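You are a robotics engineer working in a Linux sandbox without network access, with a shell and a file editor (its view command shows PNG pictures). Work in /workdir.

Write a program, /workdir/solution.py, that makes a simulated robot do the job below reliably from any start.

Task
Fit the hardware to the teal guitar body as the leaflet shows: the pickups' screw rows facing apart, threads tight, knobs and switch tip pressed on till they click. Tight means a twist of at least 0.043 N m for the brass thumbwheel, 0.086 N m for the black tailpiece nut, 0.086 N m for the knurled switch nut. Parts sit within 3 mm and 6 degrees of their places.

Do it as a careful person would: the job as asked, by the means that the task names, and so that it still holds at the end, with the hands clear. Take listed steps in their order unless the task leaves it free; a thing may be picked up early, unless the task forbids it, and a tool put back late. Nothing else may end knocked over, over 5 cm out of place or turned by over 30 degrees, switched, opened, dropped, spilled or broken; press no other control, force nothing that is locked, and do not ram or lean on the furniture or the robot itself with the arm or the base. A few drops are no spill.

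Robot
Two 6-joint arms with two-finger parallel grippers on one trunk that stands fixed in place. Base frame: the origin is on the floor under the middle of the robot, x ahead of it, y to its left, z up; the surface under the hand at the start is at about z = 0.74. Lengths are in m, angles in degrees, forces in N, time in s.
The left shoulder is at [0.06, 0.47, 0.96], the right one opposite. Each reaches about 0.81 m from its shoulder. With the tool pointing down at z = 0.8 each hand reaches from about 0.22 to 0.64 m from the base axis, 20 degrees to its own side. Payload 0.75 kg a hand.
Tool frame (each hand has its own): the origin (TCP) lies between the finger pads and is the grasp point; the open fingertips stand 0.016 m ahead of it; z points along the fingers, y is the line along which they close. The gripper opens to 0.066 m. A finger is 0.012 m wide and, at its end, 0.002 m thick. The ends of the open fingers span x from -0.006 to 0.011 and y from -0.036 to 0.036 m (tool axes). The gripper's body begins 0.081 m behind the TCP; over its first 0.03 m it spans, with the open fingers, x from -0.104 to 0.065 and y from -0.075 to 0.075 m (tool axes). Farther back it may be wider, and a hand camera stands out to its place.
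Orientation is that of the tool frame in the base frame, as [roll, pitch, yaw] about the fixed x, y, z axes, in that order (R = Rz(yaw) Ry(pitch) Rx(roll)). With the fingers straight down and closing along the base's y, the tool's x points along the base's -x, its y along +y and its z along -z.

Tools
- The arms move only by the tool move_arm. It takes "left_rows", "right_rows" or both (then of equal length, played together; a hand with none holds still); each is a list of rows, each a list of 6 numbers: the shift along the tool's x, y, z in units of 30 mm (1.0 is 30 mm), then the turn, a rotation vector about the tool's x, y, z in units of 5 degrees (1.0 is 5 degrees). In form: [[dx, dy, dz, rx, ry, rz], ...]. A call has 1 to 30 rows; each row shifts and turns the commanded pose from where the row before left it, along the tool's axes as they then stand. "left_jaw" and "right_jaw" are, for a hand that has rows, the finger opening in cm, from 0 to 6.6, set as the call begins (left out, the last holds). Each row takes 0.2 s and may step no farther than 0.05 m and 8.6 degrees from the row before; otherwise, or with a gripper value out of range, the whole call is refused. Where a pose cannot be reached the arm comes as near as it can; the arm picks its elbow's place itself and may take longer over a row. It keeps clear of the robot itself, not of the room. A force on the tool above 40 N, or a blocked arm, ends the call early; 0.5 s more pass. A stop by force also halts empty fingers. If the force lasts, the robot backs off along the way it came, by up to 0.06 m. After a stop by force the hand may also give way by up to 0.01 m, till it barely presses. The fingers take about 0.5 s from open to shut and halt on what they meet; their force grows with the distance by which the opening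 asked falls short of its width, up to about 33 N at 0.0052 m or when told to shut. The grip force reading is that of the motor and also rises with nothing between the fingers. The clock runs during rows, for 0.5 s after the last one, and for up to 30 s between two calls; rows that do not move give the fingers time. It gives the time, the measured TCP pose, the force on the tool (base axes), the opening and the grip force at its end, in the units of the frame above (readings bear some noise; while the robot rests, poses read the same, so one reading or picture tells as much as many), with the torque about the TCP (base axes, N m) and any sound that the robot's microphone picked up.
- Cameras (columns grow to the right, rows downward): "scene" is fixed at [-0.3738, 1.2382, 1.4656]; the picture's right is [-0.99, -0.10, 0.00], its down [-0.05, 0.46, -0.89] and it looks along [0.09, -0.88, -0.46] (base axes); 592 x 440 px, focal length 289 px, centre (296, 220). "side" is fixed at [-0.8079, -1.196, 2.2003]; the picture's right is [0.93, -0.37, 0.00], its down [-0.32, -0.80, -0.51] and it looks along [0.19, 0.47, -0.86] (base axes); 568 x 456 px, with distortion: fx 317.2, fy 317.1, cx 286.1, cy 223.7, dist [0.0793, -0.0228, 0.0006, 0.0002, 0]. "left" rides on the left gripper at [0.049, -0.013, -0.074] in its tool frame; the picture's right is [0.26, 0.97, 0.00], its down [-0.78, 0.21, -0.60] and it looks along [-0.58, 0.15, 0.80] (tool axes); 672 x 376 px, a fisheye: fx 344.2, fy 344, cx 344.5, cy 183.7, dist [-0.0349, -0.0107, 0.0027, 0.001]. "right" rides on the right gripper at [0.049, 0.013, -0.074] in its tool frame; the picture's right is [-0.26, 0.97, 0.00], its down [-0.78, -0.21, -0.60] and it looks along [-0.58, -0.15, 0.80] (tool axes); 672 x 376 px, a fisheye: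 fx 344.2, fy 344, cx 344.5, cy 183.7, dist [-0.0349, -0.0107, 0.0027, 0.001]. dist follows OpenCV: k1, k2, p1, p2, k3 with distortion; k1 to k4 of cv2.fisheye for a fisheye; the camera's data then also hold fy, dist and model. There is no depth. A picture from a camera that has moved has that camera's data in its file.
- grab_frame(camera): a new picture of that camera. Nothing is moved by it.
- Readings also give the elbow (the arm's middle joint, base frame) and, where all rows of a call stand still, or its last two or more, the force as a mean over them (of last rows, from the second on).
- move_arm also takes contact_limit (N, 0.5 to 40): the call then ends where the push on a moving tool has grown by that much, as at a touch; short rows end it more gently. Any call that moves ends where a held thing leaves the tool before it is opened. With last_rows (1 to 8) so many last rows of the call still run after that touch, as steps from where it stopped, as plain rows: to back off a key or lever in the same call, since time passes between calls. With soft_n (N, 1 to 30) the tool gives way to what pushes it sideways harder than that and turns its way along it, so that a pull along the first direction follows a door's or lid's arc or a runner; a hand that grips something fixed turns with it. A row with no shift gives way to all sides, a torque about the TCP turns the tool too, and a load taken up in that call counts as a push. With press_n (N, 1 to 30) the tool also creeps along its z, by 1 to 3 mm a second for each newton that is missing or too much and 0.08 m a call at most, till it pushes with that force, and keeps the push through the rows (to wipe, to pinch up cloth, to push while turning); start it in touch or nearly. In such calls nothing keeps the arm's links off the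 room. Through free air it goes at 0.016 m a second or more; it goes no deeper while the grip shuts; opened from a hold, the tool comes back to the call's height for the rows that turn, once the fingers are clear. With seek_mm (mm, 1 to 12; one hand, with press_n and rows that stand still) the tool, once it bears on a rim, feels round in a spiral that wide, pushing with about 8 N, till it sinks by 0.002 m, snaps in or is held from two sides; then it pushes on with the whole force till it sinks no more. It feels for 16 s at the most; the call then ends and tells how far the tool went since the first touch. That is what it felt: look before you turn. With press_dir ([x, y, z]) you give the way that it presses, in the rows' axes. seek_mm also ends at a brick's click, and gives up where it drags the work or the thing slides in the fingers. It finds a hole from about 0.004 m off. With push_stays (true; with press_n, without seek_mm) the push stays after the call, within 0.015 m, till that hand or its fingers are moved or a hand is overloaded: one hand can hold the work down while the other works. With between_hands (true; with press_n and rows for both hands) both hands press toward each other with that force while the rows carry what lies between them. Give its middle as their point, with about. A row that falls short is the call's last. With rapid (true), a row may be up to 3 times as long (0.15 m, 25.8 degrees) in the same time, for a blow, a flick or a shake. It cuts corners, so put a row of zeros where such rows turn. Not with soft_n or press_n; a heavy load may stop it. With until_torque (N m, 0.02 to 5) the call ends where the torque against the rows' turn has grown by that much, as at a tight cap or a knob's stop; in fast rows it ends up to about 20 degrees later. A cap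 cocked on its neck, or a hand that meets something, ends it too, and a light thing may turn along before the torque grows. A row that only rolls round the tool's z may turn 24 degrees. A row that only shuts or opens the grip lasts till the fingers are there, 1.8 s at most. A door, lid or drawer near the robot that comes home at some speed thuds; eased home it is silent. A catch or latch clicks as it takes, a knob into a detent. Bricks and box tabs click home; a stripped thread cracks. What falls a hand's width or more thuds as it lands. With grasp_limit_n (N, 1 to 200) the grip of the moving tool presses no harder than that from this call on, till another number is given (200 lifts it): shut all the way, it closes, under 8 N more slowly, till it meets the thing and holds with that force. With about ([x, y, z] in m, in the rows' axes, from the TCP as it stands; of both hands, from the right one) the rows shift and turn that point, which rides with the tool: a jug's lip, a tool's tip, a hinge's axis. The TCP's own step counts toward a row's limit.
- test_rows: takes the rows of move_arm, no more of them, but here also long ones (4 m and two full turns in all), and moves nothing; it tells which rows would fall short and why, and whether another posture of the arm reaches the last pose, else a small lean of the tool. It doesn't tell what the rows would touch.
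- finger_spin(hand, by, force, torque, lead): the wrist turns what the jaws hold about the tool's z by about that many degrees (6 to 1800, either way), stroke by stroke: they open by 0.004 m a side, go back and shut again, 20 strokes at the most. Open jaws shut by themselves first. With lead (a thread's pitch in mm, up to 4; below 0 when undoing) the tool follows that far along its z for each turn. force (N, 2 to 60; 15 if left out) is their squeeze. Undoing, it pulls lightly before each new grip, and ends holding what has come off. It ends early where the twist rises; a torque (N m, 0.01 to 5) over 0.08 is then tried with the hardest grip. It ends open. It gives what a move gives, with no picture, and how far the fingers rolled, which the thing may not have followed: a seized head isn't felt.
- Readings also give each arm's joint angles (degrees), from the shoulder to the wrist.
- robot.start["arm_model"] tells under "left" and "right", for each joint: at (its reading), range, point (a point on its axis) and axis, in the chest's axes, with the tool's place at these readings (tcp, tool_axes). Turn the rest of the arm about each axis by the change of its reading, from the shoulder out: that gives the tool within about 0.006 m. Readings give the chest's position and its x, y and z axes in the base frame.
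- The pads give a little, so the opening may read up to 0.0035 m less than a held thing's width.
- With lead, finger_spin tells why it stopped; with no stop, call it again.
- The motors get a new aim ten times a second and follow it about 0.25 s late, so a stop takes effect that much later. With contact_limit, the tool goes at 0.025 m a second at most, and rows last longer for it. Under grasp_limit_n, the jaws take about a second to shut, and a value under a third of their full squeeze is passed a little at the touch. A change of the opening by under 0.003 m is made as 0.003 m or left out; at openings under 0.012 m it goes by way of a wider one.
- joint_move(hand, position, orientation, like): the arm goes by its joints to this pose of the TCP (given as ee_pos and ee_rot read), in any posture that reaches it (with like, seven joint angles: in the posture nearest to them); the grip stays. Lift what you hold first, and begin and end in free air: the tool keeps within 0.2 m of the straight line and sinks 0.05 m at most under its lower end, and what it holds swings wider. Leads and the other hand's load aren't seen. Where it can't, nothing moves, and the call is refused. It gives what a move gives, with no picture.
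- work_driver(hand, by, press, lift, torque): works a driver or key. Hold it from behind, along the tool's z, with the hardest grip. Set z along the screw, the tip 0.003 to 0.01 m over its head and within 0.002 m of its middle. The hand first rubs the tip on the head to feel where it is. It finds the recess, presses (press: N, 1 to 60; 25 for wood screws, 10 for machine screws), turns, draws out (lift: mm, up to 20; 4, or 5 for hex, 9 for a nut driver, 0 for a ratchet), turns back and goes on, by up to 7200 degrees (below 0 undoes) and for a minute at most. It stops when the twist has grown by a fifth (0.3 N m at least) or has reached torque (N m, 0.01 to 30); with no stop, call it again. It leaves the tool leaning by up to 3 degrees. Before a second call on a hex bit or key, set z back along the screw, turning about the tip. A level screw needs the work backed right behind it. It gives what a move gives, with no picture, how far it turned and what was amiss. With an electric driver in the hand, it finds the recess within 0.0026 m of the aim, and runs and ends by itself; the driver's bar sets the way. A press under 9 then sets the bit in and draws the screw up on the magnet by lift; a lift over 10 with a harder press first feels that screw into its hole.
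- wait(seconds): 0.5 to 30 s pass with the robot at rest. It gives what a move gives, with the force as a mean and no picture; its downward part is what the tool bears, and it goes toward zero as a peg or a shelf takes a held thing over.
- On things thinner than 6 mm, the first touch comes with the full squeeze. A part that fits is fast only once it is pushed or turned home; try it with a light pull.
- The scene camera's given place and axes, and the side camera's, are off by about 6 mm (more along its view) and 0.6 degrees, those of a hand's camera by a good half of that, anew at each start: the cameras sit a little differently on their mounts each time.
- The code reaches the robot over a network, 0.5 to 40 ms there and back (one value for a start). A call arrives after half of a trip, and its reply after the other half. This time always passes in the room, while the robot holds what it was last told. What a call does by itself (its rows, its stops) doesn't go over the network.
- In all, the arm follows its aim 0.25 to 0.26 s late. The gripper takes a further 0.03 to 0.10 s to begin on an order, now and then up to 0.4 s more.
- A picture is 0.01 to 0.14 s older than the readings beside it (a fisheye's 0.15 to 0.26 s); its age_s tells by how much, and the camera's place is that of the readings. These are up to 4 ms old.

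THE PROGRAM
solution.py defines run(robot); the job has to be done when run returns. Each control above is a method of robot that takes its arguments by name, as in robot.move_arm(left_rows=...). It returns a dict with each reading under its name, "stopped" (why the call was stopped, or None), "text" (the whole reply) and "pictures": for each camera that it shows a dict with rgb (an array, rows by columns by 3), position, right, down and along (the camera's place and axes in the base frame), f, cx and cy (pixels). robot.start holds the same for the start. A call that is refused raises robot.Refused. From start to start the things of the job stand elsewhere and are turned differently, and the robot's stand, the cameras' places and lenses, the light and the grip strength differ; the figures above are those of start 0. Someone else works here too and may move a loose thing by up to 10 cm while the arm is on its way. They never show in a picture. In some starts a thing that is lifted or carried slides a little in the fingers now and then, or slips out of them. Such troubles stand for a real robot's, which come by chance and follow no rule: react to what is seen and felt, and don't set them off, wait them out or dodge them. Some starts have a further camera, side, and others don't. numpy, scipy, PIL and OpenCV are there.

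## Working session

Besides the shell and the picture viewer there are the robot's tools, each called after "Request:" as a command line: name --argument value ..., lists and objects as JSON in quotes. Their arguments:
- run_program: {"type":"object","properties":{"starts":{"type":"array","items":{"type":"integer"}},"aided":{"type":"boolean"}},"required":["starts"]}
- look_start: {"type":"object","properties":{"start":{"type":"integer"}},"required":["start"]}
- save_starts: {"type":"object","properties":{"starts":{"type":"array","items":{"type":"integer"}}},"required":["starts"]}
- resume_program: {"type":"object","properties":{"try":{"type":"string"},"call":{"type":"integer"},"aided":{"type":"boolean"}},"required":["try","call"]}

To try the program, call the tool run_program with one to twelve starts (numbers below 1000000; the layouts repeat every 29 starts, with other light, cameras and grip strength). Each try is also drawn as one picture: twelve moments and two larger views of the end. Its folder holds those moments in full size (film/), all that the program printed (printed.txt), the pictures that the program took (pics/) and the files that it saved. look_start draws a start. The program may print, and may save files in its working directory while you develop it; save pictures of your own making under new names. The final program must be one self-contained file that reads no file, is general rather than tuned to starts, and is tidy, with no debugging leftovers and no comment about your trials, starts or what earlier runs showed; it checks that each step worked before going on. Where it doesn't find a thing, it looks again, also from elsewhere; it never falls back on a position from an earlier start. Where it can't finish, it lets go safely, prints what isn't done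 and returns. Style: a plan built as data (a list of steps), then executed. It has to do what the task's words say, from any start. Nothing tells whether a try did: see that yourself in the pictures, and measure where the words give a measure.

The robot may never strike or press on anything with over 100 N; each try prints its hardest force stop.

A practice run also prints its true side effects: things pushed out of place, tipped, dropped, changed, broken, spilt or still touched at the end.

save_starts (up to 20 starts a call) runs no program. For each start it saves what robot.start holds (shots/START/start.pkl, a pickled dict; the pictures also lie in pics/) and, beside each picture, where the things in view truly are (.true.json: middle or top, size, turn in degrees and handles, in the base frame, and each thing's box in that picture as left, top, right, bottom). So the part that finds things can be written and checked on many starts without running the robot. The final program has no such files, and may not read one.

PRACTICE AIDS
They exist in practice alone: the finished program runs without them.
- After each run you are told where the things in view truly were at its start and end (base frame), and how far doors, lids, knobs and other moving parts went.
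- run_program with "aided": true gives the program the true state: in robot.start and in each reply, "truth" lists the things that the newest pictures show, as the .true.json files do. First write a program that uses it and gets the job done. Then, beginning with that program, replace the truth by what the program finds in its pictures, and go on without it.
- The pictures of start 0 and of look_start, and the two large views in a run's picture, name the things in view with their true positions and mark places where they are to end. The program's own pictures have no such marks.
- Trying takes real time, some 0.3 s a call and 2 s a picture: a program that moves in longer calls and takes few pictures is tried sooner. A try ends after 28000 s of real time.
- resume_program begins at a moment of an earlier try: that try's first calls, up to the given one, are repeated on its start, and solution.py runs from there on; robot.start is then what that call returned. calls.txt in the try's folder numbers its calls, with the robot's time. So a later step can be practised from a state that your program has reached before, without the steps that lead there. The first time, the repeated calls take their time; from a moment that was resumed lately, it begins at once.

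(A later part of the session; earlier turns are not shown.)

```bash
cd /workdir; cat dev/src/g_plan.py dev/src/h_shop.py
```

```text
# ---------------------------------------------------------------- choosing grasps

PAD = np.array([(x, 0, FINGERTIP - back) for back in np.arange(0, 12.1, 0.5) for x in np.linspace(-1.4 - 0.37 * back, 8.3 + 0.21 * back, 12)])
FIXTURES = [apply(at, lathe((width, 0), (width, height)))
            for places, width, height in ((POSTS, 5, 22), (STUDS, 7, 18), (STANDOFFS, 11, 15), ([SWITCH], 13, 23)) for at in places]


def hand_points(gap):
    """Points on the fingers and under the gripper's body that must stay clear."""
    fingers = [(x, side * (gap / 2 + y), FINGERTIP - back) for back in (0, 4, 9, 16, 26, 40) for side in (-1, 1)
               for x in np.linspace(-1.4 - 0.37 * back, 8.3 + 0.21 * back, 3) for y in (0, 2 + 0.43 * back)]
    return np.array(fingers + [(x, y, -72) for x in (-104, -60, 0, 35, 70) for y in (-60, -30, 0, 30, 60)])


class Relief:
    """The height of everything known on the table, cell by cell."""
    PITCH, CORNER, CELLS = 1.5, np.array([0, -800]), (700, 1070)

    def __init__(self, body, things):
        self.heights = np.full(self.CELLS, TABLE, np.float32)
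        self.paint(apply(body, prism(BODY_OUTLINE, 0, 0)[:len(BODY_OUTLINE)]), TOP, convex=False)
        for index, mark in enumerate(LANDMARKS):
            self.paint(apply(body, mark[:, :3]), TOP - (0.01 if index < len(NARROW_OPENINGS) else 0.1))
        level = self.heights.copy()
        self.paint(apply(body, prism(ARM_REST, 0, 0)), TOP - 0.1)
        self.heights = np.minimum(self.heights, level)
        solids = [apply(body, solid) for solid in FIXTURES]
        solids += [solid for thing in things for solid in thing.solids]
        for solid in sorted(solids, key=lambda corners: corners[:, 2].max()):
            self.paint(solid, solid[:, 2].max())
        self.flat = [ndimage.distance_transform_edt(abs(self.heights - TOP) < dip) * self.PITCH for dip in (0.005, 0.05)]

    def paint(self, corners, height, convex=True):
        cells = np.round((corners[:, 1::-1] - self.CORNER[::-1]) / self.PITCH * 8).astype(np.int32)
        cv2.fillPoly(self.heights, [cv2.convexHull(cells) if convex else cells], float(height), shift=3)

    def cells(self, points):
        cells = np.clip(np.round((points[..., :2] - self.CORNER) / self.PITCH).astype(int), 0, np.array(self.CELLS) - 1)
        return cells[..., 0], cells[..., 1]

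    def clearance(self, tools, gap, support=0.0):
        """For an array of tool poses, the least height of the hand over what lies under it; it may brush a support of the given height."""
        if tools.size > 32000:
            return np.concatenate([self.clearance(half, gap, support) for half in np.array_split(tools, 2)])
        points = hand_points(gap) @ tools[..., :3, :3].swapaxes(-1, -2) + tools[..., None, :3, 3]
        return (np.maximum(points[..., 2], support) - self.heights[self.cells(points)]).min(-1)

    def room(self, places, kind):
        """For an array of part poses, how far the part stays from anything but the body's flat top; broad parts bridge narrow openings."""
        outline = np.vstack([kind.corners * [share, share, 0] for share in (1, 0.8, 0.6, 0.4, 0.2)])
        return self.flat[int(kind.width > 35)][self.cells(outline @ places[..., :3, :3].swapaxes(-1, -2) + places[..., None, :3, 3])].min(-1)


def pinch(kind, heading, lean, hold=0.0, axial=False):
    """The tool's pose in the frame of a part that it holds in the middle of its pads, or on its axis."""
    tool = tool_pose((0, 0, 0), heading, lean)
    heights = apply(tool, PAD)[:, 2]
    rise = kind.grip - heights.min()
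    x, y, _ = apply(tool, PAD[heights + rise < min(kind.height, kind.grip + 10)].mean(0) * [not axial, 1, 1])
    return shift(-x, hold - y, rise) @ tool


@functools.cache
def grasps(kind, rough):
    """Ways to hold a part: the tool's pose before and after the fingers shut, and the cost.

    Rough ones meet the part askew, so that it squares up between the pads; they only serve to fetch it nearer.
    """
    leans = (0, 7, 14, 21, 28, 35, 42, 48) if rough or kind.righted else (0, 6, 12, 18, 23, 28, 34, 41)
    skews = np.array([-4, -3, -1.5, 0, 1.5, 3, 4]) * (10.5 if kind.width > 30 else 12) if kind.period else (0,)
    askew = itertools.product(skews, (-18, -8, 0, 8, 18)) if rough else [(0, 0)]
    end = min(kind.corners[:, 1].max() - 11, 57)
    holds, ways = kind.holds + (-end, end) * (rough and kind.period == 180), []
    for heading, lean, hold, (skew, roll) in itertools.product(
            (90, -90) if kind.period == 360 or kind.righted else (90,), sorted({*leans, *(-a for a in leans)}), holds, askew):
        slope = np.sin(np.radians(abs(roll)))
        rise = max(-kind.width / 2 * slope, (kind.width / 2 + 10) * slope + min(1 - kind.grip, 0))
        square = raised(pinch(kind, heading, lean, hold), rise)
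        met = shift(y=hold) @ turn(z=skew) @ shift(y=-hold) @ square @ shift(z=FINGERTIP) @ turn(x=roll) @ shift(z=-FINGERTIP)
        ways.append((met, square, ((hold - kind.holds[0]) / 20) ** 2 + abs(skew) / 8 + abs(roll) / 2 + (kind.grip == 0) * (lean / 15) ** 2))
    return [np.array(column) for column in zip(*ways)]


def alike(kind, place, arm):
    """All poses in which a part looks the same as in this one."""
    if kind.period:
        return np.array([place @ turn(z=angle) for angle in np.arange(0, 360, kind.period)])
    start = bearing(place[:3, 3] - arm.shoulder) - bearing(place[:2, 0])
    return np.array([place @ turn(z=start + angle) for angle in range(0, 360, 15)])


def nearest_alike(kind, place, model):
    """Of the poses in which a part looks as at place, the one nearest to model."""
    angle = bearing((inverse(place) @ model)[:2, 0])
    return place @ turn(z=angle - wrap(angle, kind.period) if kind.period else angle)


def efforts(arm, relief, tools, gap, care=0):
    """The cost of each of an array of tool poses; care tells how much an easy posture and a good view matter."""
    cost = arm.effort(tools)
    able = np.isfinite(cost)
    cost[able] += np.where(relief.clearance(tools[able], gap) < -0.6, np.inf,
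                           np.where(relief.clearance(tools[able], gap + 8) < -0.6, 1.5, 0))
    if care:
        sight = np.degrees(np.arccos(np.clip(-tools[..., 2, :3] @ unit(UP * 10 - arm.mount[:3, 3]), -1, 1)))
        cost = care * cost + (np.maximum(sight - 35, 0) / 16) ** 2
    return cost


@dataclass
class Leg:
    """One pick and carry."""
    cost: float
    arm: Arm = None
    start: np.ndarray = None    # the part's pose, among those that look alike
    approach: np.ndarray = None     # the tool's pose in the part's frame before the fingers shut
    grasp: np.ndarray = None        # and after
    ends: np.ndarray = None     # poses at which it may be put
    extras: np.ndarray = None   # what each of them costs later on
    end: int = 0                # the best of them
    last: bool = True


def best_leg(arms, relief, kind, start, ends_for, extras=0.0, care=0, rough=False):
    """The cheapest way to take a part from start to one of the poses that ends_for(arm) lists."""
    approaches, holds, costs = grasps(kind, rough)
    best = Leg(np.inf)
    for arm in arms:
        starts, ends = alike(kind, start, arm), ends_for(arm)
        first = efforts(arm, relief, starts[:, None] @ approaches, kind.width + 8 + 4 * rough) + costs
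        good = np.argsort(first.min(0))[:80]
        good = good[np.isfinite(first.min(0)[good])]
        if len(good) and len(ends):
            later = np.repeat(extras, len(ends) // np.size(extras))
            total = first.min(0)[good] + efforts(arm, relief, ends[:, None] @ holds[good], kind.width + 5, care) + later[:, None]
            end, hold = np.unravel_index(total.argmin(), total.shape)
            if total.min() < best.cost:
                way = good[hold]
                best = Leg(total.min(), arm, starts[first[:, way].argmin()], approaches[way], holds[way], ends, later, end)
    return best


def spare_places(relief, body, kind, vacant):
    """Poses where a part can be put down for a while: on the free, flat part of the body's top, or on vacant spots of the table."""
    turns = range(0, int(kind.period), 30) if kind.period else (0,)
    places = np.array([body @ shift(x, y) @ turn(z=angle) for x in range(-180, 181, 9) for y in range(-140, 101, 9) for angle in turns])
    room = relief.room(places, kind)
    chosen = []
    for index in np.argsort(-np.minimum(room, 25) + 0.02 * places[:, 0, 3], kind="stable"):
        place = places[index]
        if room[index] < 7 or len(chosen) > 60:
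            break
        if all(apart(place, other) > (45 if kind.period else 25) or place[:3, 0] @ other[:3, 0] < 0.99 for other in chosen):
            chosen.append(place)
    return chosen + [shift(*point) @ turn(z=angle) for point in vacant for angle in turns]


def route(arms, relief, body, thing, goal, care, vacant):
    """The next leg on a part's way to a goal: straight there, or to a spare place where it is taken anew."""
    kind = thing.kind
    if kind.righted:
        righted, frame = kind.righted
        places = spare_places(relief, body, righted, vacant)
        onward = np.zeros(len(places))
        if not righted.righted:
            onward = np.minimum([best_leg(arms, relief, righted, place, lambda arm: alike(righted, goal, arm), care=care).cost
                                 for place in places], 30)
        chosen = np.argsort(onward, kind="stable")[:48 if righted.period else 6]
        options = dict(ends_for=lambda arm: np.vstack([alike(righted, places[index], arm) for index in chosen]) @ inverse(frame),
                       extras=onward[chosen])
    else:
        options = dict(ends_for=lambda arm: alike(kind, goal, arm), care=care)
    direct = best_leg(arms, relief, kind, thing.pose, **options)
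    if direct.cost < (16 if kind.righted else 5):
        return direct
    stops = spare_places(relief, body, kind, vacant)
    at_stops = functools.cache(lambda arm: np.array([place for stop in stops for place in alike(kind, stop, arm)]))
    extras = np.array([best_leg(arms, relief, kind, stop, **options).cost for stop in stops]) + (8 if thing.aboard else 3)
    for hops, rough in ((1, False), (2, False), (1, True)):
        if hops > 1:
            extras = np.minimum(extras, [best_leg(arms, relief, kind, stop, at_stops, extras).cost + 8 for stop in stops])
        detour = best_leg(arms, relief, kind, thing.pose, at_stops, extras, rough=rough)
        detour.last = False
        if np.isfinite(min(direct.cost, detour.cost)):
            return min(direct, detour, key=lambda leg: leg.cost)
    raise Trouble(f"no arm can bring the {kind.name} to its place")


# ---------------------------------------------------------------- the workshop

SIGHT = unit(np.array([-0.36, 0.0, 0.93]))    # in the tool's axes: the camera's clearest line of sight


def vantage(arm, point, distance, heading=0.0, lean=-8, roll=0.0):
    """A pose from which the arm's camera sees a point, leaning and standing back as far as its reach demands."""
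    toward = bearing(np.array(point) - arm.shoulder)
    for extra, back in itertools.product(range(0, 41, 2), (0, 15, 30)):
        tool = shift(*point) @ turn(z=toward) @ turn(x=roll) @ turn(z=-toward) @ tool_pose((0, 0, 0), toward + heading, lean + extra, toward)
        sight = turn(y=-back * extra / 60)[:3, :3] @ SIGHT
        tool = tool @ shift(*-(arm.mount[:3, 3] + distance * sight))
        tool = raised(tool, max(CRUISE + FINGERTIP - tool[2, 3], 0))
        if np.isfinite(arm.effort(tool)):
            return tool
    return None


class Workshop:
    """What is known about the bench, and the ways to look at it."""

    def __init__(self, robot, parts):
        self.robot, self.parts = robot, parts
        self.arms = [Arm(robot, name) for name in ("left", "right")]
        self.busy = self.arms[0]
        self.body = None
        self.things = []
        self.spots = []     # where on the table parts lay at first
        self.misses = []    # things that turned out not to be where they seemed
        self.drawn = 0.0    # how far the body's neck end has been drawn toward the robot

    def look(self, arm):
        picture = Picture(arm, self.robot.grab_frame(camera=arm.name)["pictures"][arm.name])
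        keep(picture)  # dev
        return picture

    def take_turn(self, arm):
        """Gets the other arm out of the way."""
        self.arms[1 - self.arms.index(arm)].park()
        self.busy = arm

    def calibrate(self):
        """Looks at the guitar body from many postures, which tells where it lies and how each arm is out of true."""
        body, sightings = shift(450, 20, TOP) @ turn(z=-90), []
        for arm in self.arms:
            self.take_turn(arm)
            arm.travel(vantage(arm, (400, -330 * arm.side, TABLE), 230), jaw=OPEN, rest=1)
            first = self.look(arm)
            red, green, blue = first.rgb.transpose(2, 0, 1) + 1
            wood = (red > 70) & (abs(blue / red - 0.57) < 0.1) & (abs(green / red - 0.78) < 0.07)
            arm.tint = WOOD / np.median(first.rgb[wood], axis=0)
            near, far = ((-70, -35), (40, 0)) if arm.side < 0 else ((55, -25), (-50, 0))
            views = [(near, 230, 0, 0, 0), (near, 160, 70, 0, 0), (near, 160, -70, 0, 0), (near, 160, 140 * arm.side, 0, 0),
                     (near, 170, 0, 0, 25), (near, 170, 0, 0, -25), (far, 160, 20, 25, 0), ((-60 * -arm.side - 20, -90), 160, -20 * arm.side, -12, 0)]
            pictures, known = [], len(sightings)
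            for spot, *view in views:
                tool = vantage(arm, apply(body, [*spot, 0]), *view)
                if tool is None:
                    continue
                arm.move(tool, step=35, rest=1)
                picture = self.look(arm)
                pictures.append(picture)
                if len(pictures) == 1:
                    measure_mount(arm, [first, picture])
                    picture.place()
                guess = body
                if not sightings:
                    guess = match_body(picture, body, 150, range(-24, 25, 3), (-12, 0, 12))
                elif len(sightings) < known + 3:
                    guess = match_body(picture, body, 36, range(-6, 7, 3), (-10, 0, 10))
                sighting = sight_body(picture, guess)
                if sighting:
                    sightings.append(sighting)
                    body, errors = calibrate(sightings, body)
                log(arm.name, sighting is not None, offset(tool, arm.tool), arm.reply['t'])  # dev
            if len(sightings) < known + 4:
                raise Hopeless(f"the {arm.name} camera did not find the guitar body")
        log(body[:2, 3], bearing(body[:2, 0]), errors, *[np.r_[a.zero, a.base] for a in self.arms], [a.tint for a in self.arms])  # dev
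        self.body = body

    def survey(self, arm, spots, distance=230, aside=0):
        """Pictures of some spots on the table."""
        self.take_turn(arm)
        pictures = []
        for x, y in spots:
            tool = vantage(arm, (x, y, TABLE), distance, aside - 0.7 * bearing(np.array([x, y]) - arm.shoulder[:2]))
            if tool is not None:
                arm.travel(tool, jaw=OPEN, rest=1)
                pictures.append(self.look(arm))
        return pictures

    def survey_bench(self, aside=0):
        x, y = self.body[:2, 3]
        left = [(x - 190, y + 70), (310, y + 210), (300, y + 340), (450, y + 320), (590, y + 320), (710, y + 310), (650, y + 190)]
        right = [(x - 190, y - 90), (300, y - 280), (310, y - 460), (460, y - 460), (610, y - 460), (710, y - 420),
                 (710, y - 300), (650, y - 190), (580, y - 310), (450, y - 310)]
        return self.survey(self.arms[1], right, aside=aside) + self.survey(self.arms[0], left, aside=aside)

    def relief(self, without=None):
        return Relief(self.body, [thing for thing in self.things if thing is not without and thing.held is None])

    def search(self, pictures, kind, level):
        """Parts of a kind, other than the known ones, that the pictures show on the table or on the body: (merit, thing)."""
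        relief = self.relief()
        screens = self.screens(level) + [apply(self.body, solid) for solid in FIXTURES]
        centre, half = self.body[:2, 3], (180, 220)
        if level == TABLE:
            centre, half = (530, self.body[1, 3] - 60), (350, 520)
            screens.append(apply(self.body, prism(BODY_OUTLINE, -40, 0)))
        views = [(picture, picture.screened(screens)) for picture in pictures]

        def free(spots):
            return (abs(relief.heights[relief.cells(spots)] - level) < 1) & (abs(spots[..., 1] - self.body[1, 3] + 70) < 505)

        found = []
        for score, place in likely_places(views, kind, np.r_[centre, level + (RAILS if kind is GUARD and level == TABLE else 0)], half, free):
            fitted = fit_lying(best_view(views, kind, place), kind, place)
            if free(fitted.pose[:2, 3]):
                thing = Thing(kind, raised(fitted.pose, max(place[2, 3] - fitted.pose[2, 3], 0)), level == TOP)
                misses = sum(miss.kind is kind and apart(miss.pose, thing.pose) < 15 for miss in self.misses)
                found.append((score * fitted.quality * kind.credit ** 0.5 * 0.7 ** misses, thing))
        return found

    def spot(self, pictures, attitudes, levels=(TABLE,), likely=()):
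        """The parts in some attitudes that are not yet known, preferably near some likely points: (merit, thing), best first."""
        found = [(merit * (0.7 if likely and min(apart(thing.pose, place) for place in likely) > 130 else 1), thing)
                 for kind in attitudes for level in levels for merit, thing in self.search(pictures, kind, level)]
        log('  spot', attitudes[0].name, *['%.2f%s' % (m, 'L' * attitudes.index(t.kind) + 'B' * t.aboard) for m, t in sorted(found, key=lambda entry: -entry[0])[:6]])  # dev
        return sorted(found, key=lambda entry: -entry[0])

    def take_stock(self, aside=0):
        """Surveys the bench and lists anew the parts that lie on it, the largest first; returns the pictures."""
        pictures = self.survey_bench(aside)
        self.things = [thing for thing in self.things if thing.aboard or thing.kind in (LEAFLET, RAIL)]
        if not self.things:
            views = [(picture, picture.screened([apply(self.body, prism(BODY_OUTLINE, -40, 0))])) for picture in pictures]
            places = likely_places(views, LEAFLET, np.array([700, self.body[1, 3], TABLE]), (90, 220), angles=np.arange(-10, 10.1, 1))
            self.things.append(Thing(LEAFLET, places[0][1] if places else self.body @ shift(0, 185, TABLE - TOP) @ turn(z=90)))
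        for kind in sorted(dict.fromkeys(self.parts), key=lambda kind: (kind is KNOB, -kind.radius)):
            missing = self.parts.count(kind) - sum(thing.kind.name == kind.name for thing in self.things)
            if missing:
                found = self.spot(pictures, ATTITUDES[TIP] if kind is TIP else [kind])
                self.things += [thing for merit, thing in found[:missing] if merit > 0.3]
        self.spots = self.spots or [thing.pose[:3, 3] * [1, 1, 0] + TABLE * UP for thing in self.things[1:] if thing.kind.height > 4]
        return pictures

    def loose(self, kind):
        """The nearest known part of a kind that is not yet fitted, if there is one."""
        things = [thing for thing in self.things if thing.kind.name == kind.name and not thing.fitted]
        return min(things, key=lambda thing: thing.pose[0, 3], default=None)

    def vacant(self, thing):
        """The spots on the table that are now free for a small part."""
        others = np.vstack([solid for other in self.things if other is not thing for solid in other.solids])
        return [spot for spot in self.spots if thing.kind.radius < 20 and np.hypot(*(others - spot)[:, :2].T).min() > 40]

    def nearer_arm(self, point):
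        return min(self.arms, key=lambda arm: np.linalg.norm(point - arm.shoulder))

    def look_at(self, point, aside, distance=230):
        """A picture from above of a point and what is around it."""
        pictures = self.survey(self.nearer_arm(point), [point[:2]], distance + np.clip(point[2] - TABLE, 0, 47), aside)
        for picture in pictures:
            self.locate_body(picture, point)
        return pictures

    def identify(self, thing, kinds):
        """Looks at a part that may have fallen over from several sides; tells whether it is there in one of some attitudes."""
        point = np.r_[np.vstack(thing.solids).mean(0)[:2], TOP if thing.aboard else TABLE]
        pictures = [picture for aside in (0, 90, -90, 150) for picture in self.look_at(point, aside, 150)]
        if len(pictures) > 1:
            screens = self.screens(point[2] + 4, thing)
            merit, kind, place = fit_attitude([(picture, picture.screened(screens)) for picture in pictures], kinds, point)
            log('  identify', kind.name, kinds.index(kind), '%.2f' % merit, place[:3, 3], bearing(place[:2, 0]), [p.n for p in pictures])  # dev
            if merit < 0.3:
                self.misses.append(thing)
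                return False
            thing.kind, thing.pose, thing.sure = kind, place, kind.righted is not None
        return True

    def find(self, kind, likely=()):
        """Looks for one more part of a kind: around some likely places, over the body, and then all over the bench from several sides."""
        def discover(pictures, least):
            kinds = ATTITUDES.get(kind, [kind])
            for merit, thing in self.spot(pictures, kinds, (TABLE, TOP), likely)[:2]:
                if merit > least and (len(kinds) == 1 or self.identify(thing, kinds)):
                    self.things.append(thing)
                    return thing
            return None

        corners = [self.body @ shift(x, y) for x in (-110, 90) for y in (-60, 60)]
        pictures = []
        for aside, place in [*itertools.product((0, 70, -70), likely), *itertools.product((0,), corners)]:
            pictures += self.look_at(place[:3, 3], aside)
            if thing := pictures and discover(pictures, 0.38):
                return thing
        for aside in (0, 50, -50):
            bench = self.take_stock(aside)
            if thing := self.loose(kind) or discover(pictures + bench, 0.22):
                return thing
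        raise Hopeless(f"a {kind.name} is nowhere to be seen")

    def screens(self, level, without=None):
        """The solids of the known things that reach above a level."""
        return [solid for thing in self.things if thing is not without for solid in thing.solids if solid[:, 2].max() > level]

    def view_of(self, picture, thing):
        lowest = min(apply(thing.pose, shape[:, :3])[:, 2].max() for _, shape in thing.kind.features)
        return picture, picture.screened(self.screens(lowest + 0.5, thing))

    def landmarks(self, picture, kinds):
        """Views of the fitted parts of some kinds, as features of the body."""
        def edges_of(thing):
            seat = inverse(self.body) @ thing.pose
            return lambda body, _: thing.kind.edges(body @ seat, picture)
        return [(*self.view_of(picture, thing), edges_of(thing)) for thing in self.things if thing.fitted and thing.kind in kinds]

    def locate_body(self, picture, focus, host=None):
        """Brings the body's pose up to date, most exactly at a point on it; a fitted host has the last word."""
        views = [(picture, picture.screened(self.screens(TOP), 4), body_edges), *self.landmarks(picture, (RING, TAILPIECE, CAP_NUT, PANEL))]
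        found = fit(views, self.body, (2, 2, 0.8, 0.15, 0.15, 0.6), (10, 6, 4, 3, 2))
        for guess in (lambda: self.body, lambda: match_body(picture, self.body, 105, range(-18, 19, 3))):
            if found.quality < 0.6 and found.seen > 25:
                wider = fit(views, guess(), (8, 8, 0.8, 0.15, 0.15, 3), (30, 22, 14, 10, 6, 4, 3, 2))
                found = wider if wider.matched > found.matched + 15 and wider.quality > 0.55 else found
        log('    body', offset(self.body, found.pose), found.matched, found.seen)  # dev
        if host:
            refined = fit(self.landmarks(picture, (host,)), found.pose if found.sound else self.body, (1.5, 1.5, 0.8, 0.15, 0.15, 0.4), (8, 5, 3, 2))
            found = refined if refined.sound else found
            log('    host', offset(self.body, refined.pose), refined.matched, refined.seen)  # dev
        if not found.sound:
            return False
        point, level = apply(inverse(self.body), focus), turn(z=bearing(found.pose[:2, 0]))
        x, y, z = apply(found.pose, point) - apply(level, point)
        picture.arm.base[2] += TOP - z
        picture.place()
        self.move_body(shift(x, y, TOP) @ level)
        return True

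    def move_body(self, body):
        for thing in self.things:
            if thing.aboard and thing.held is None:
                thing.pose = body @ inverse(self.body) @ thing.pose
        self.body = body
```

```bash
cd /workdir; cat dev/src/i_hands.py dev/src/k_plan.py
```

```text
# ---------------------------------------------------------------- handling

class Handler(Workshop):
    """Picks parts up, carries them and puts them down. Places are poses in the body's frame."""

    def inspect(self, arm, thing, tool):
        """Looks at a part from a little behind a pose of the tool; returns the part's pose as this arm sees it."""
        arm.travel(arm.within_reach(tool @ shift(x=15, z=-55)), jaw=OPEN, rest=1)
        picture = self.look(arm)
        if thing.aboard:
            self.locate_body(picture, thing.pose[:3, 3])
        found = fit_lying(self.view_of(picture, thing), thing.kind, thing.pose, (20, 14, 8, 5, 3, 2), thing.sure)
        note('inspect', picture, thing.kind, thing.pose, found)  # dev
        if found.quality < 0.5:
            self.misses.append(Thing(thing.kind, thing.pose))
            raise Trouble(f"the {thing.kind.name} is not where it was")
        thing.pose = raised(found.pose, thing.pose[2, 3] - found.pose[2, 3])
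        return found.pose

    def pick(self, thing, leg, seen):
        """Takes a part that was seen at a pose; a round one is taken anew if it has slid off the middle of the pads."""
        arm, kind = leg.arm, thing.kind
        tool, relief = seen @ leg.approach, self.relief(thing)
        across = abs(leg.approach[0, 1]) if kind.period else 1.0
        span = (kind.width + 14 * np.sqrt(max(1 - across ** 2, 0))) / across
        gap = next((span + spare for spare in (16, 12) if relief.clearance(raised(tool, 2), span + spare + 4) > 0), span + 8)
        above = tool @ shift(z=kind.grip - kind.height - 5)
        arm.move(above, jaw=gap, step=12)
        arm.settle(above, across=1.5, height=4, tries=2)
        thing.source = inverse(self.body) @ seen
        for attempt in range(3):
            arm.settle(tool, across=1.0, height=0.7, tries=6)
            log('    at', offset(tool, arm.tool), state(arm))  # dev
            if arm.miss(tool)[2] < -2.5:
                raise Trouble(f"the fingers did not get around the {kind.name}")
            if kind.grip == 0:
                arm.steer(arm.miss(tool) - 1.2 * UP)
            thing.held = thing.taken = shift(*(inverse(arm.tool) @ tool)[:3, 3] * [1, 0, 1]) @ inverse(leg.grasp)
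            arm.set_jaw(0, 5)
            log('    shut', offset(tool, arm.tool), state(arm))  # dev
            self.check_grip(arm, thing)
            if kind.period or attempt == 2 or not self.see_held(self.look(arm), thing):
                return
            slid = (thing.held[0, 3] - inverse(leg.grasp)[0, 3]) / np.hypot(*tool[:2, 0])
            if abs(slid) < 2.5:
                return
            tool = pose(np.r_[arm.tool[:2, 3] + slid * unit(tool[:2, 0]), tool[2, 3]], tool[:3, :3])
            arm.set_jaw(kind.width + 8, 3)

    def see_held(self, picture, thing):
        """Finds how a part lies in the fingers; tells whether it was seen there."""
        found = fit_held(picture, thing.kind, picture.tool @ thing.taken)
        note('in hand', picture, thing.kind, picture.tool @ thing.taken, found, picture.tool)  # dev
        if found.quality > 0.4:
            thing.held = inverse(picture.tool) @ found.pose
        return found.quality > 0.4

    def gripping(self, arm, kind):
        return kind.width - 5 < arm.gap < kind.width + 4

    def check_grip(self, arm, thing):
        if not self.gripping(arm, thing.kind):
            raise Trouble(f"the {thing.kind.name} is not in the fingers")

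    def hang(self, thing):
        return max(apply(thing.held, thing.kind.corners)[:, 2].max(), FINGERTIP)

    def hover(self, arm, thing, place, height, host=None):
        """Carries a part to some height over a place, and sees how it lies in the fingers."""
        arm.travel(arm.within_reach(self.holding_at(thing, place, height)), self.hang(thing), rest=1)
        self.check_grip(arm, thing)
        picture = self.look(arm)
        thing.pose = picture.tool @ thing.held
        if place[2, 3] > -30:
            self.locate_body(picture, (self.body @ place)[:3, 3], host)
        return self.see_held(picture, thing)

    def holding_at(self, thing, place, height):
        """The pose of the tool that holds a part at some height over a place."""
        return raised(self.body @ place, height) @ inverse(thing.held)

    def height(self, arm, thing, place):
        return (arm.tool @ thing.held)[2, 3] - (self.body @ place)[2, 3]

    def let_go(self, arm, thing, place):
        arm.set_jaw(thing.kind.width + 7, 3)
        thing.held, thing.pose, thing.aboard = None, self.body @ place, place[2, 3] > -30

    def back_off(self, arm, thing, proud=0.0):
        """Draws the open fingers off a part, which may stand proud of its place."""
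        top = np.vstack(thing.solids)[:, 2].max() + proud
        rise = max(top + 6 - apply(arm.tool, PAD)[:, 2].min(), 3)
        arm.move(arm.within_reach(arm.tool @ shift(z=rise / arm.tool[2, 2])), step=5)

    def put_down(self, arm, thing, place):
        self.hover(arm, thing, place, 12)
        arm.move(arm.within_reach(self.holding_at(thing, place, 4)), step=6)
        arm.settle(self.holding_at(thing, place, -0.5), across=3, height=0.8, tries=3)
        log('    put', offset(self.body @ place, arm.tool @ thing.held), state(arm))  # dev
        self.check_grip(arm, thing)
        landed = pose((arm.tool @ thing.held)[:3, 3] - UP * self.height(arm, thing, place), (self.body @ place)[:3, :3])
        self.let_go(arm, thing, inverse(self.body) @ landed)
        self.back_off(arm, thing)

    def shove(self, arm, start, way, lag):
        """Sets the nearly shut fingers down at a pose and draws them along a way, unless they fall behind by lag."""
        arm.travel(arm.within_reach(raised(start, 20)), jaw=9)
        arm.settle(start, across=1.5, height=0.7, tries=5)
        for share in np.linspace(0, 1, int(np.linalg.norm(way) / 6) + 2)[1:]:
            goal = shift(*share * way) @ start
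            arm.settle(goal, across=2.5, height=1.2, tries=2)
            log('    shove', -arm.miss(goal), state(arm))  # dev
            if np.hypot(*arm.miss(goal)[:2]) > lag:
                break
        arm.move(arm.within_reach(shift(*-4 * unit(way)) @ arm.tool), arm.within_reach(raised(arm.tool, 20)), step=6)

    def fingertip_at(self, arm, point, headings):
        """The easiest pose, of those with some headings, in which the ends of the fingers come down to a point."""
        options = np.array([arm.within_reach(tool_pose(point + FINGERTIP * UP, heading)) for heading in headings])
        tool = options[arm.effort(options).argmin()]
        return shift(*point - np.r_[apply(tool, [3.5, 0, FINGERTIP])[:2], apply(tool, hand_points(9))[:, 2].min()]) @ tool

    def ease_down(self, thing):
        """Where the switch plate leans steeply on a rail, pushes it down until the fingers can get at its middle."""
        arm = self.nearer_arm(thing.pose[:3, 3])
        self.take_turn(arm)
        for height in (3.5, 1.5, None):
            point = thing.pose[:3, 3]
            seen = self.inspect(arm, thing, arm.within_reach(tool_pose(point + 15 * UP, bearing(point - arm.shoulder))))
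            thing.pose = raised(thing.pose, TABLE - np.vstack(thing.solids)[:, 2].min())
            if tilt(seen) < 8:
                return
            downhill = bearing(seen[:2, 2])
            reach = max(RAILS / np.tan(np.radians(tilt(seen))) - thing.kind.radius * seen[2, 2], 0)
            rail = shift(*seen[:2, 3], TABLE) @ turn(z=downhill) @ shift(-reach - 4)
            if tilt(seen) < 19 or height is None:
                return self.things.append(Thing(RAIL, rail))
            start = apply(rail, [reach - 23, 0, RAILS + height + seen[2, 3] - thing.pose[2, 3]])
            self.shove(arm, self.fingertip_at(arm, start, (downhill, downhill + 180)), (23 - reach) * rail[:3, 0], 4)
            thing.pose = rail @ shift(14, 0, 5) @ turn(y=17)

    def draw_near(self, seat):
        """Swings the neck end of the body toward the robot, with the fingers in the neck pocket, until a seat is within easy reach."""
        arm, left = self.arms[1], 60 - self.drawn
        way = min(1.07 * (np.hypot(*((self.body @ seat)[:3, 3] - arm.shoulder)[:2]) - 598), left)
        if way > 12:
            self.take_turn(arm)
            self.look_at(apply(self.body, [130, 0, 0]), 0)
            start = self.fingertip_at(arm, apply(self.body, [178, -14, -9]), [bearing(self.body[:2, 1])])
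            self.drawn += way
            self.shove(arm, start, -(way + 10) * self.body[:3, 1], 7)
            angle = np.degrees((-24 - apply(inverse(self.body), arm.tool[:3, 3])[1]) / 273)
            self.move_body(self.body @ shift(-95) @ turn(z=-max(angle, 0)) @ shift(95))
            self.look_at(apply(self.body, [100, 0, 0]), 0)

    def bring(self, thing, seat, step):
        """Takes a part in the hand that can fit it, if need be by way of spare places; returns the arm and the place."""
        if thing.kind is PLATE and tilt(thing.pose) > 10 and not thing.aboard:
            self.ease_down(thing)
        for _ in range(10):
            leg = route(self.arms, self.relief(thing), self.body, thing, raised(self.body @ seat, step.floor), step.care,
                        self.vacant(thing))
            arm, body, kind = leg.arm, self.body, thing.kind
            log('  leg', arm.name, 'last' if leg.last else 'relay', 'cost %.1f lean %.0f' % (leg.cost, 180 - tilt(leg.start @ leg.approach)), state(arm))  # dev
            self.take_turn(arm)
            seen = nearest_alike(kind, self.inspect(arm, thing, leg.start @ leg.approach), leg.start)
            if thing.kind is not kind or abs(offset(leg.start, seen)[[0, 1, 5]]).max() > 12 or np.isinf(arm.effort(seen @ leg.approach, 0)):
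                continue
            self.pick(thing, leg, seen)
            final = leg.last and not thing.kind.righted
            tools = self.body @ inverse(body) @ leg.ends @ leg.grasp
            costs = efforts(arm, self.relief(thing), tools, thing.kind.width + 5, final * step.care) + leg.extras
            place = inverse(body) @ leg.ends[costs.argmin() if np.isfinite(costs.min()) else leg.end]
            if final:
                return arm, raised(place, -step.floor)
            self.put_down(arm, thing, place)
            if leg.last:
                thing.kind, frame = thing.kind.righted
                thing.pose, thing.sure = thing.pose @ frame, thing.kind.righted is not None
        raise Trouble(f"the {thing.kind.name} could not be brought to its place")

    def free_hand(self, thing=None):
        """Puts a held part back where it was taken from, and lifts the hand clear of everything."""
        arm = self.busy
        arm.anchor()
        for _ in range(2):
            if thing and thing.held is not None and self.gripping(arm, thing.kind):
                with contextlib.suppress(Trouble):
                    self.put_down(arm, thing, thing.source)
        if thing and thing.held is not None:
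            thing.pose, thing.held = arm.tool @ thing.held, None
        if arm.gap < OPEN - 3 and arm.reply[arm.name + "_finger_force"] > 4:
            arm.set_jaw(arm.gap + 9, 3)
        if arm.tool[2, 3] < CRUISE + FINGERTIP - 3:
            arm.move(arm.within_reach(raised(arm.tool, CRUISE + FINGERTIP - arm.tool[2, 3])), step=8)




# ---------------------------------------------------------------- the plan

@dataclass
class Step:
    title: str
    kind: Kind
    seat: np.ndarray        # where the part ends, in the frame of the body or of its host
    entry: float            # height over the seat at which it starts to enter
    floor: float = 0.0      # height over the seat at which the fingers let go of it or start to press
    torque: float = 0.0     # the twist that counts as tight, N m
    thread: float = 2160.0  # about how far it turns until then
    high_grip: float = 2.5  # how much higher it is gripped while it runs down its thread
    push: bool = False      # to be pressed on until it clicks
    springs: bool = False   # it jumps off if let go before the click, so it is pressed while held
    host: Kind = None
    draw: bool = False      # the body is first swung nearer, if the seat is far

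    @property
    def care(self):
        return 6 if self.torque else 2.5 if self.push else 1.5


PLAN = [
    Step("bridge pickup", PICKUP, CAVITIES[0] @ turn(z=180) @ shift(z=-12), 12),
    Step("neck pickup", PICKUP, CAVITIES[1] @ shift(z=-12), 12),
    *(Step(f"pickup ring {n}", RING, at, 12) for n, at in enumerate(CAVITIES, 1)),
    *(Step(f"thumbwheel {n}", WHEEL, at @ shift(z=1.8), 19.5, 5.2, torque=0.043) for n, at in enumerate(POSTS, 1)),
    Step("bridge", BRIDGE, shift(-58, 0, 9.8), 12.5),
    Step("tailpiece", TAILPIECE, shift(-108, 0, 1.5), 17),
    *(Step(f"tailpiece nut {n}", CAP_NUT, at @ shift(z=9), 9, 6, torque=0.086, high_grip=4.5) for n, at in enumerate(STUDS, 1)),
    Step("output jack", JACK, JACK_HOLE @ shift(z=-14), 14, 4),
    Step("control panel", PANEL, SLOT @ turn(z=90) @ shift(z=-15.5), 15.5, 3),
    *(Step(f"knob {n}", KNOB, shift(*at, 21), 10, 3, push=True, host=PANEL) for n, at in enumerate(SHAFTS, 1)),
    Step("pickguard", GUARD, shift(93.6, -80.3, 6.7) @ turn(z=-90), 8.5),
    Step("switch plate", PLATE, SWITCH, 10.5, 3, draw=True),
    Step("switch nut", SWITCH_NUT, SWITCH @ shift(z=2), 8.7, 6, torque=0.086),
    Step("switch tip", TIP, shift(z=13), 8, 3, push=True, springs=True, host=SWITCH_NUT),
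]


def run(robot):
    fitter, remaining = Fitter(robot, [step.kind for step in PLAN]), list(PLAN)
    try:
        fitter.calibrate()
        fitter.take_stock()
        while remaining:
            fitter.carry_out(remaining[0])
            remaining.pop(0)
    except (Trouble, Hopeless) as reason:
        print(f"Stopped: {reason}.")
    with contextlib.suppress(Trouble):
        fitter.free_hand()
        fitter.busy.park()
    print("Not done: " + ", ".join(step.title for step in remaining) if remaining else "All the hardware is fitted.")
```

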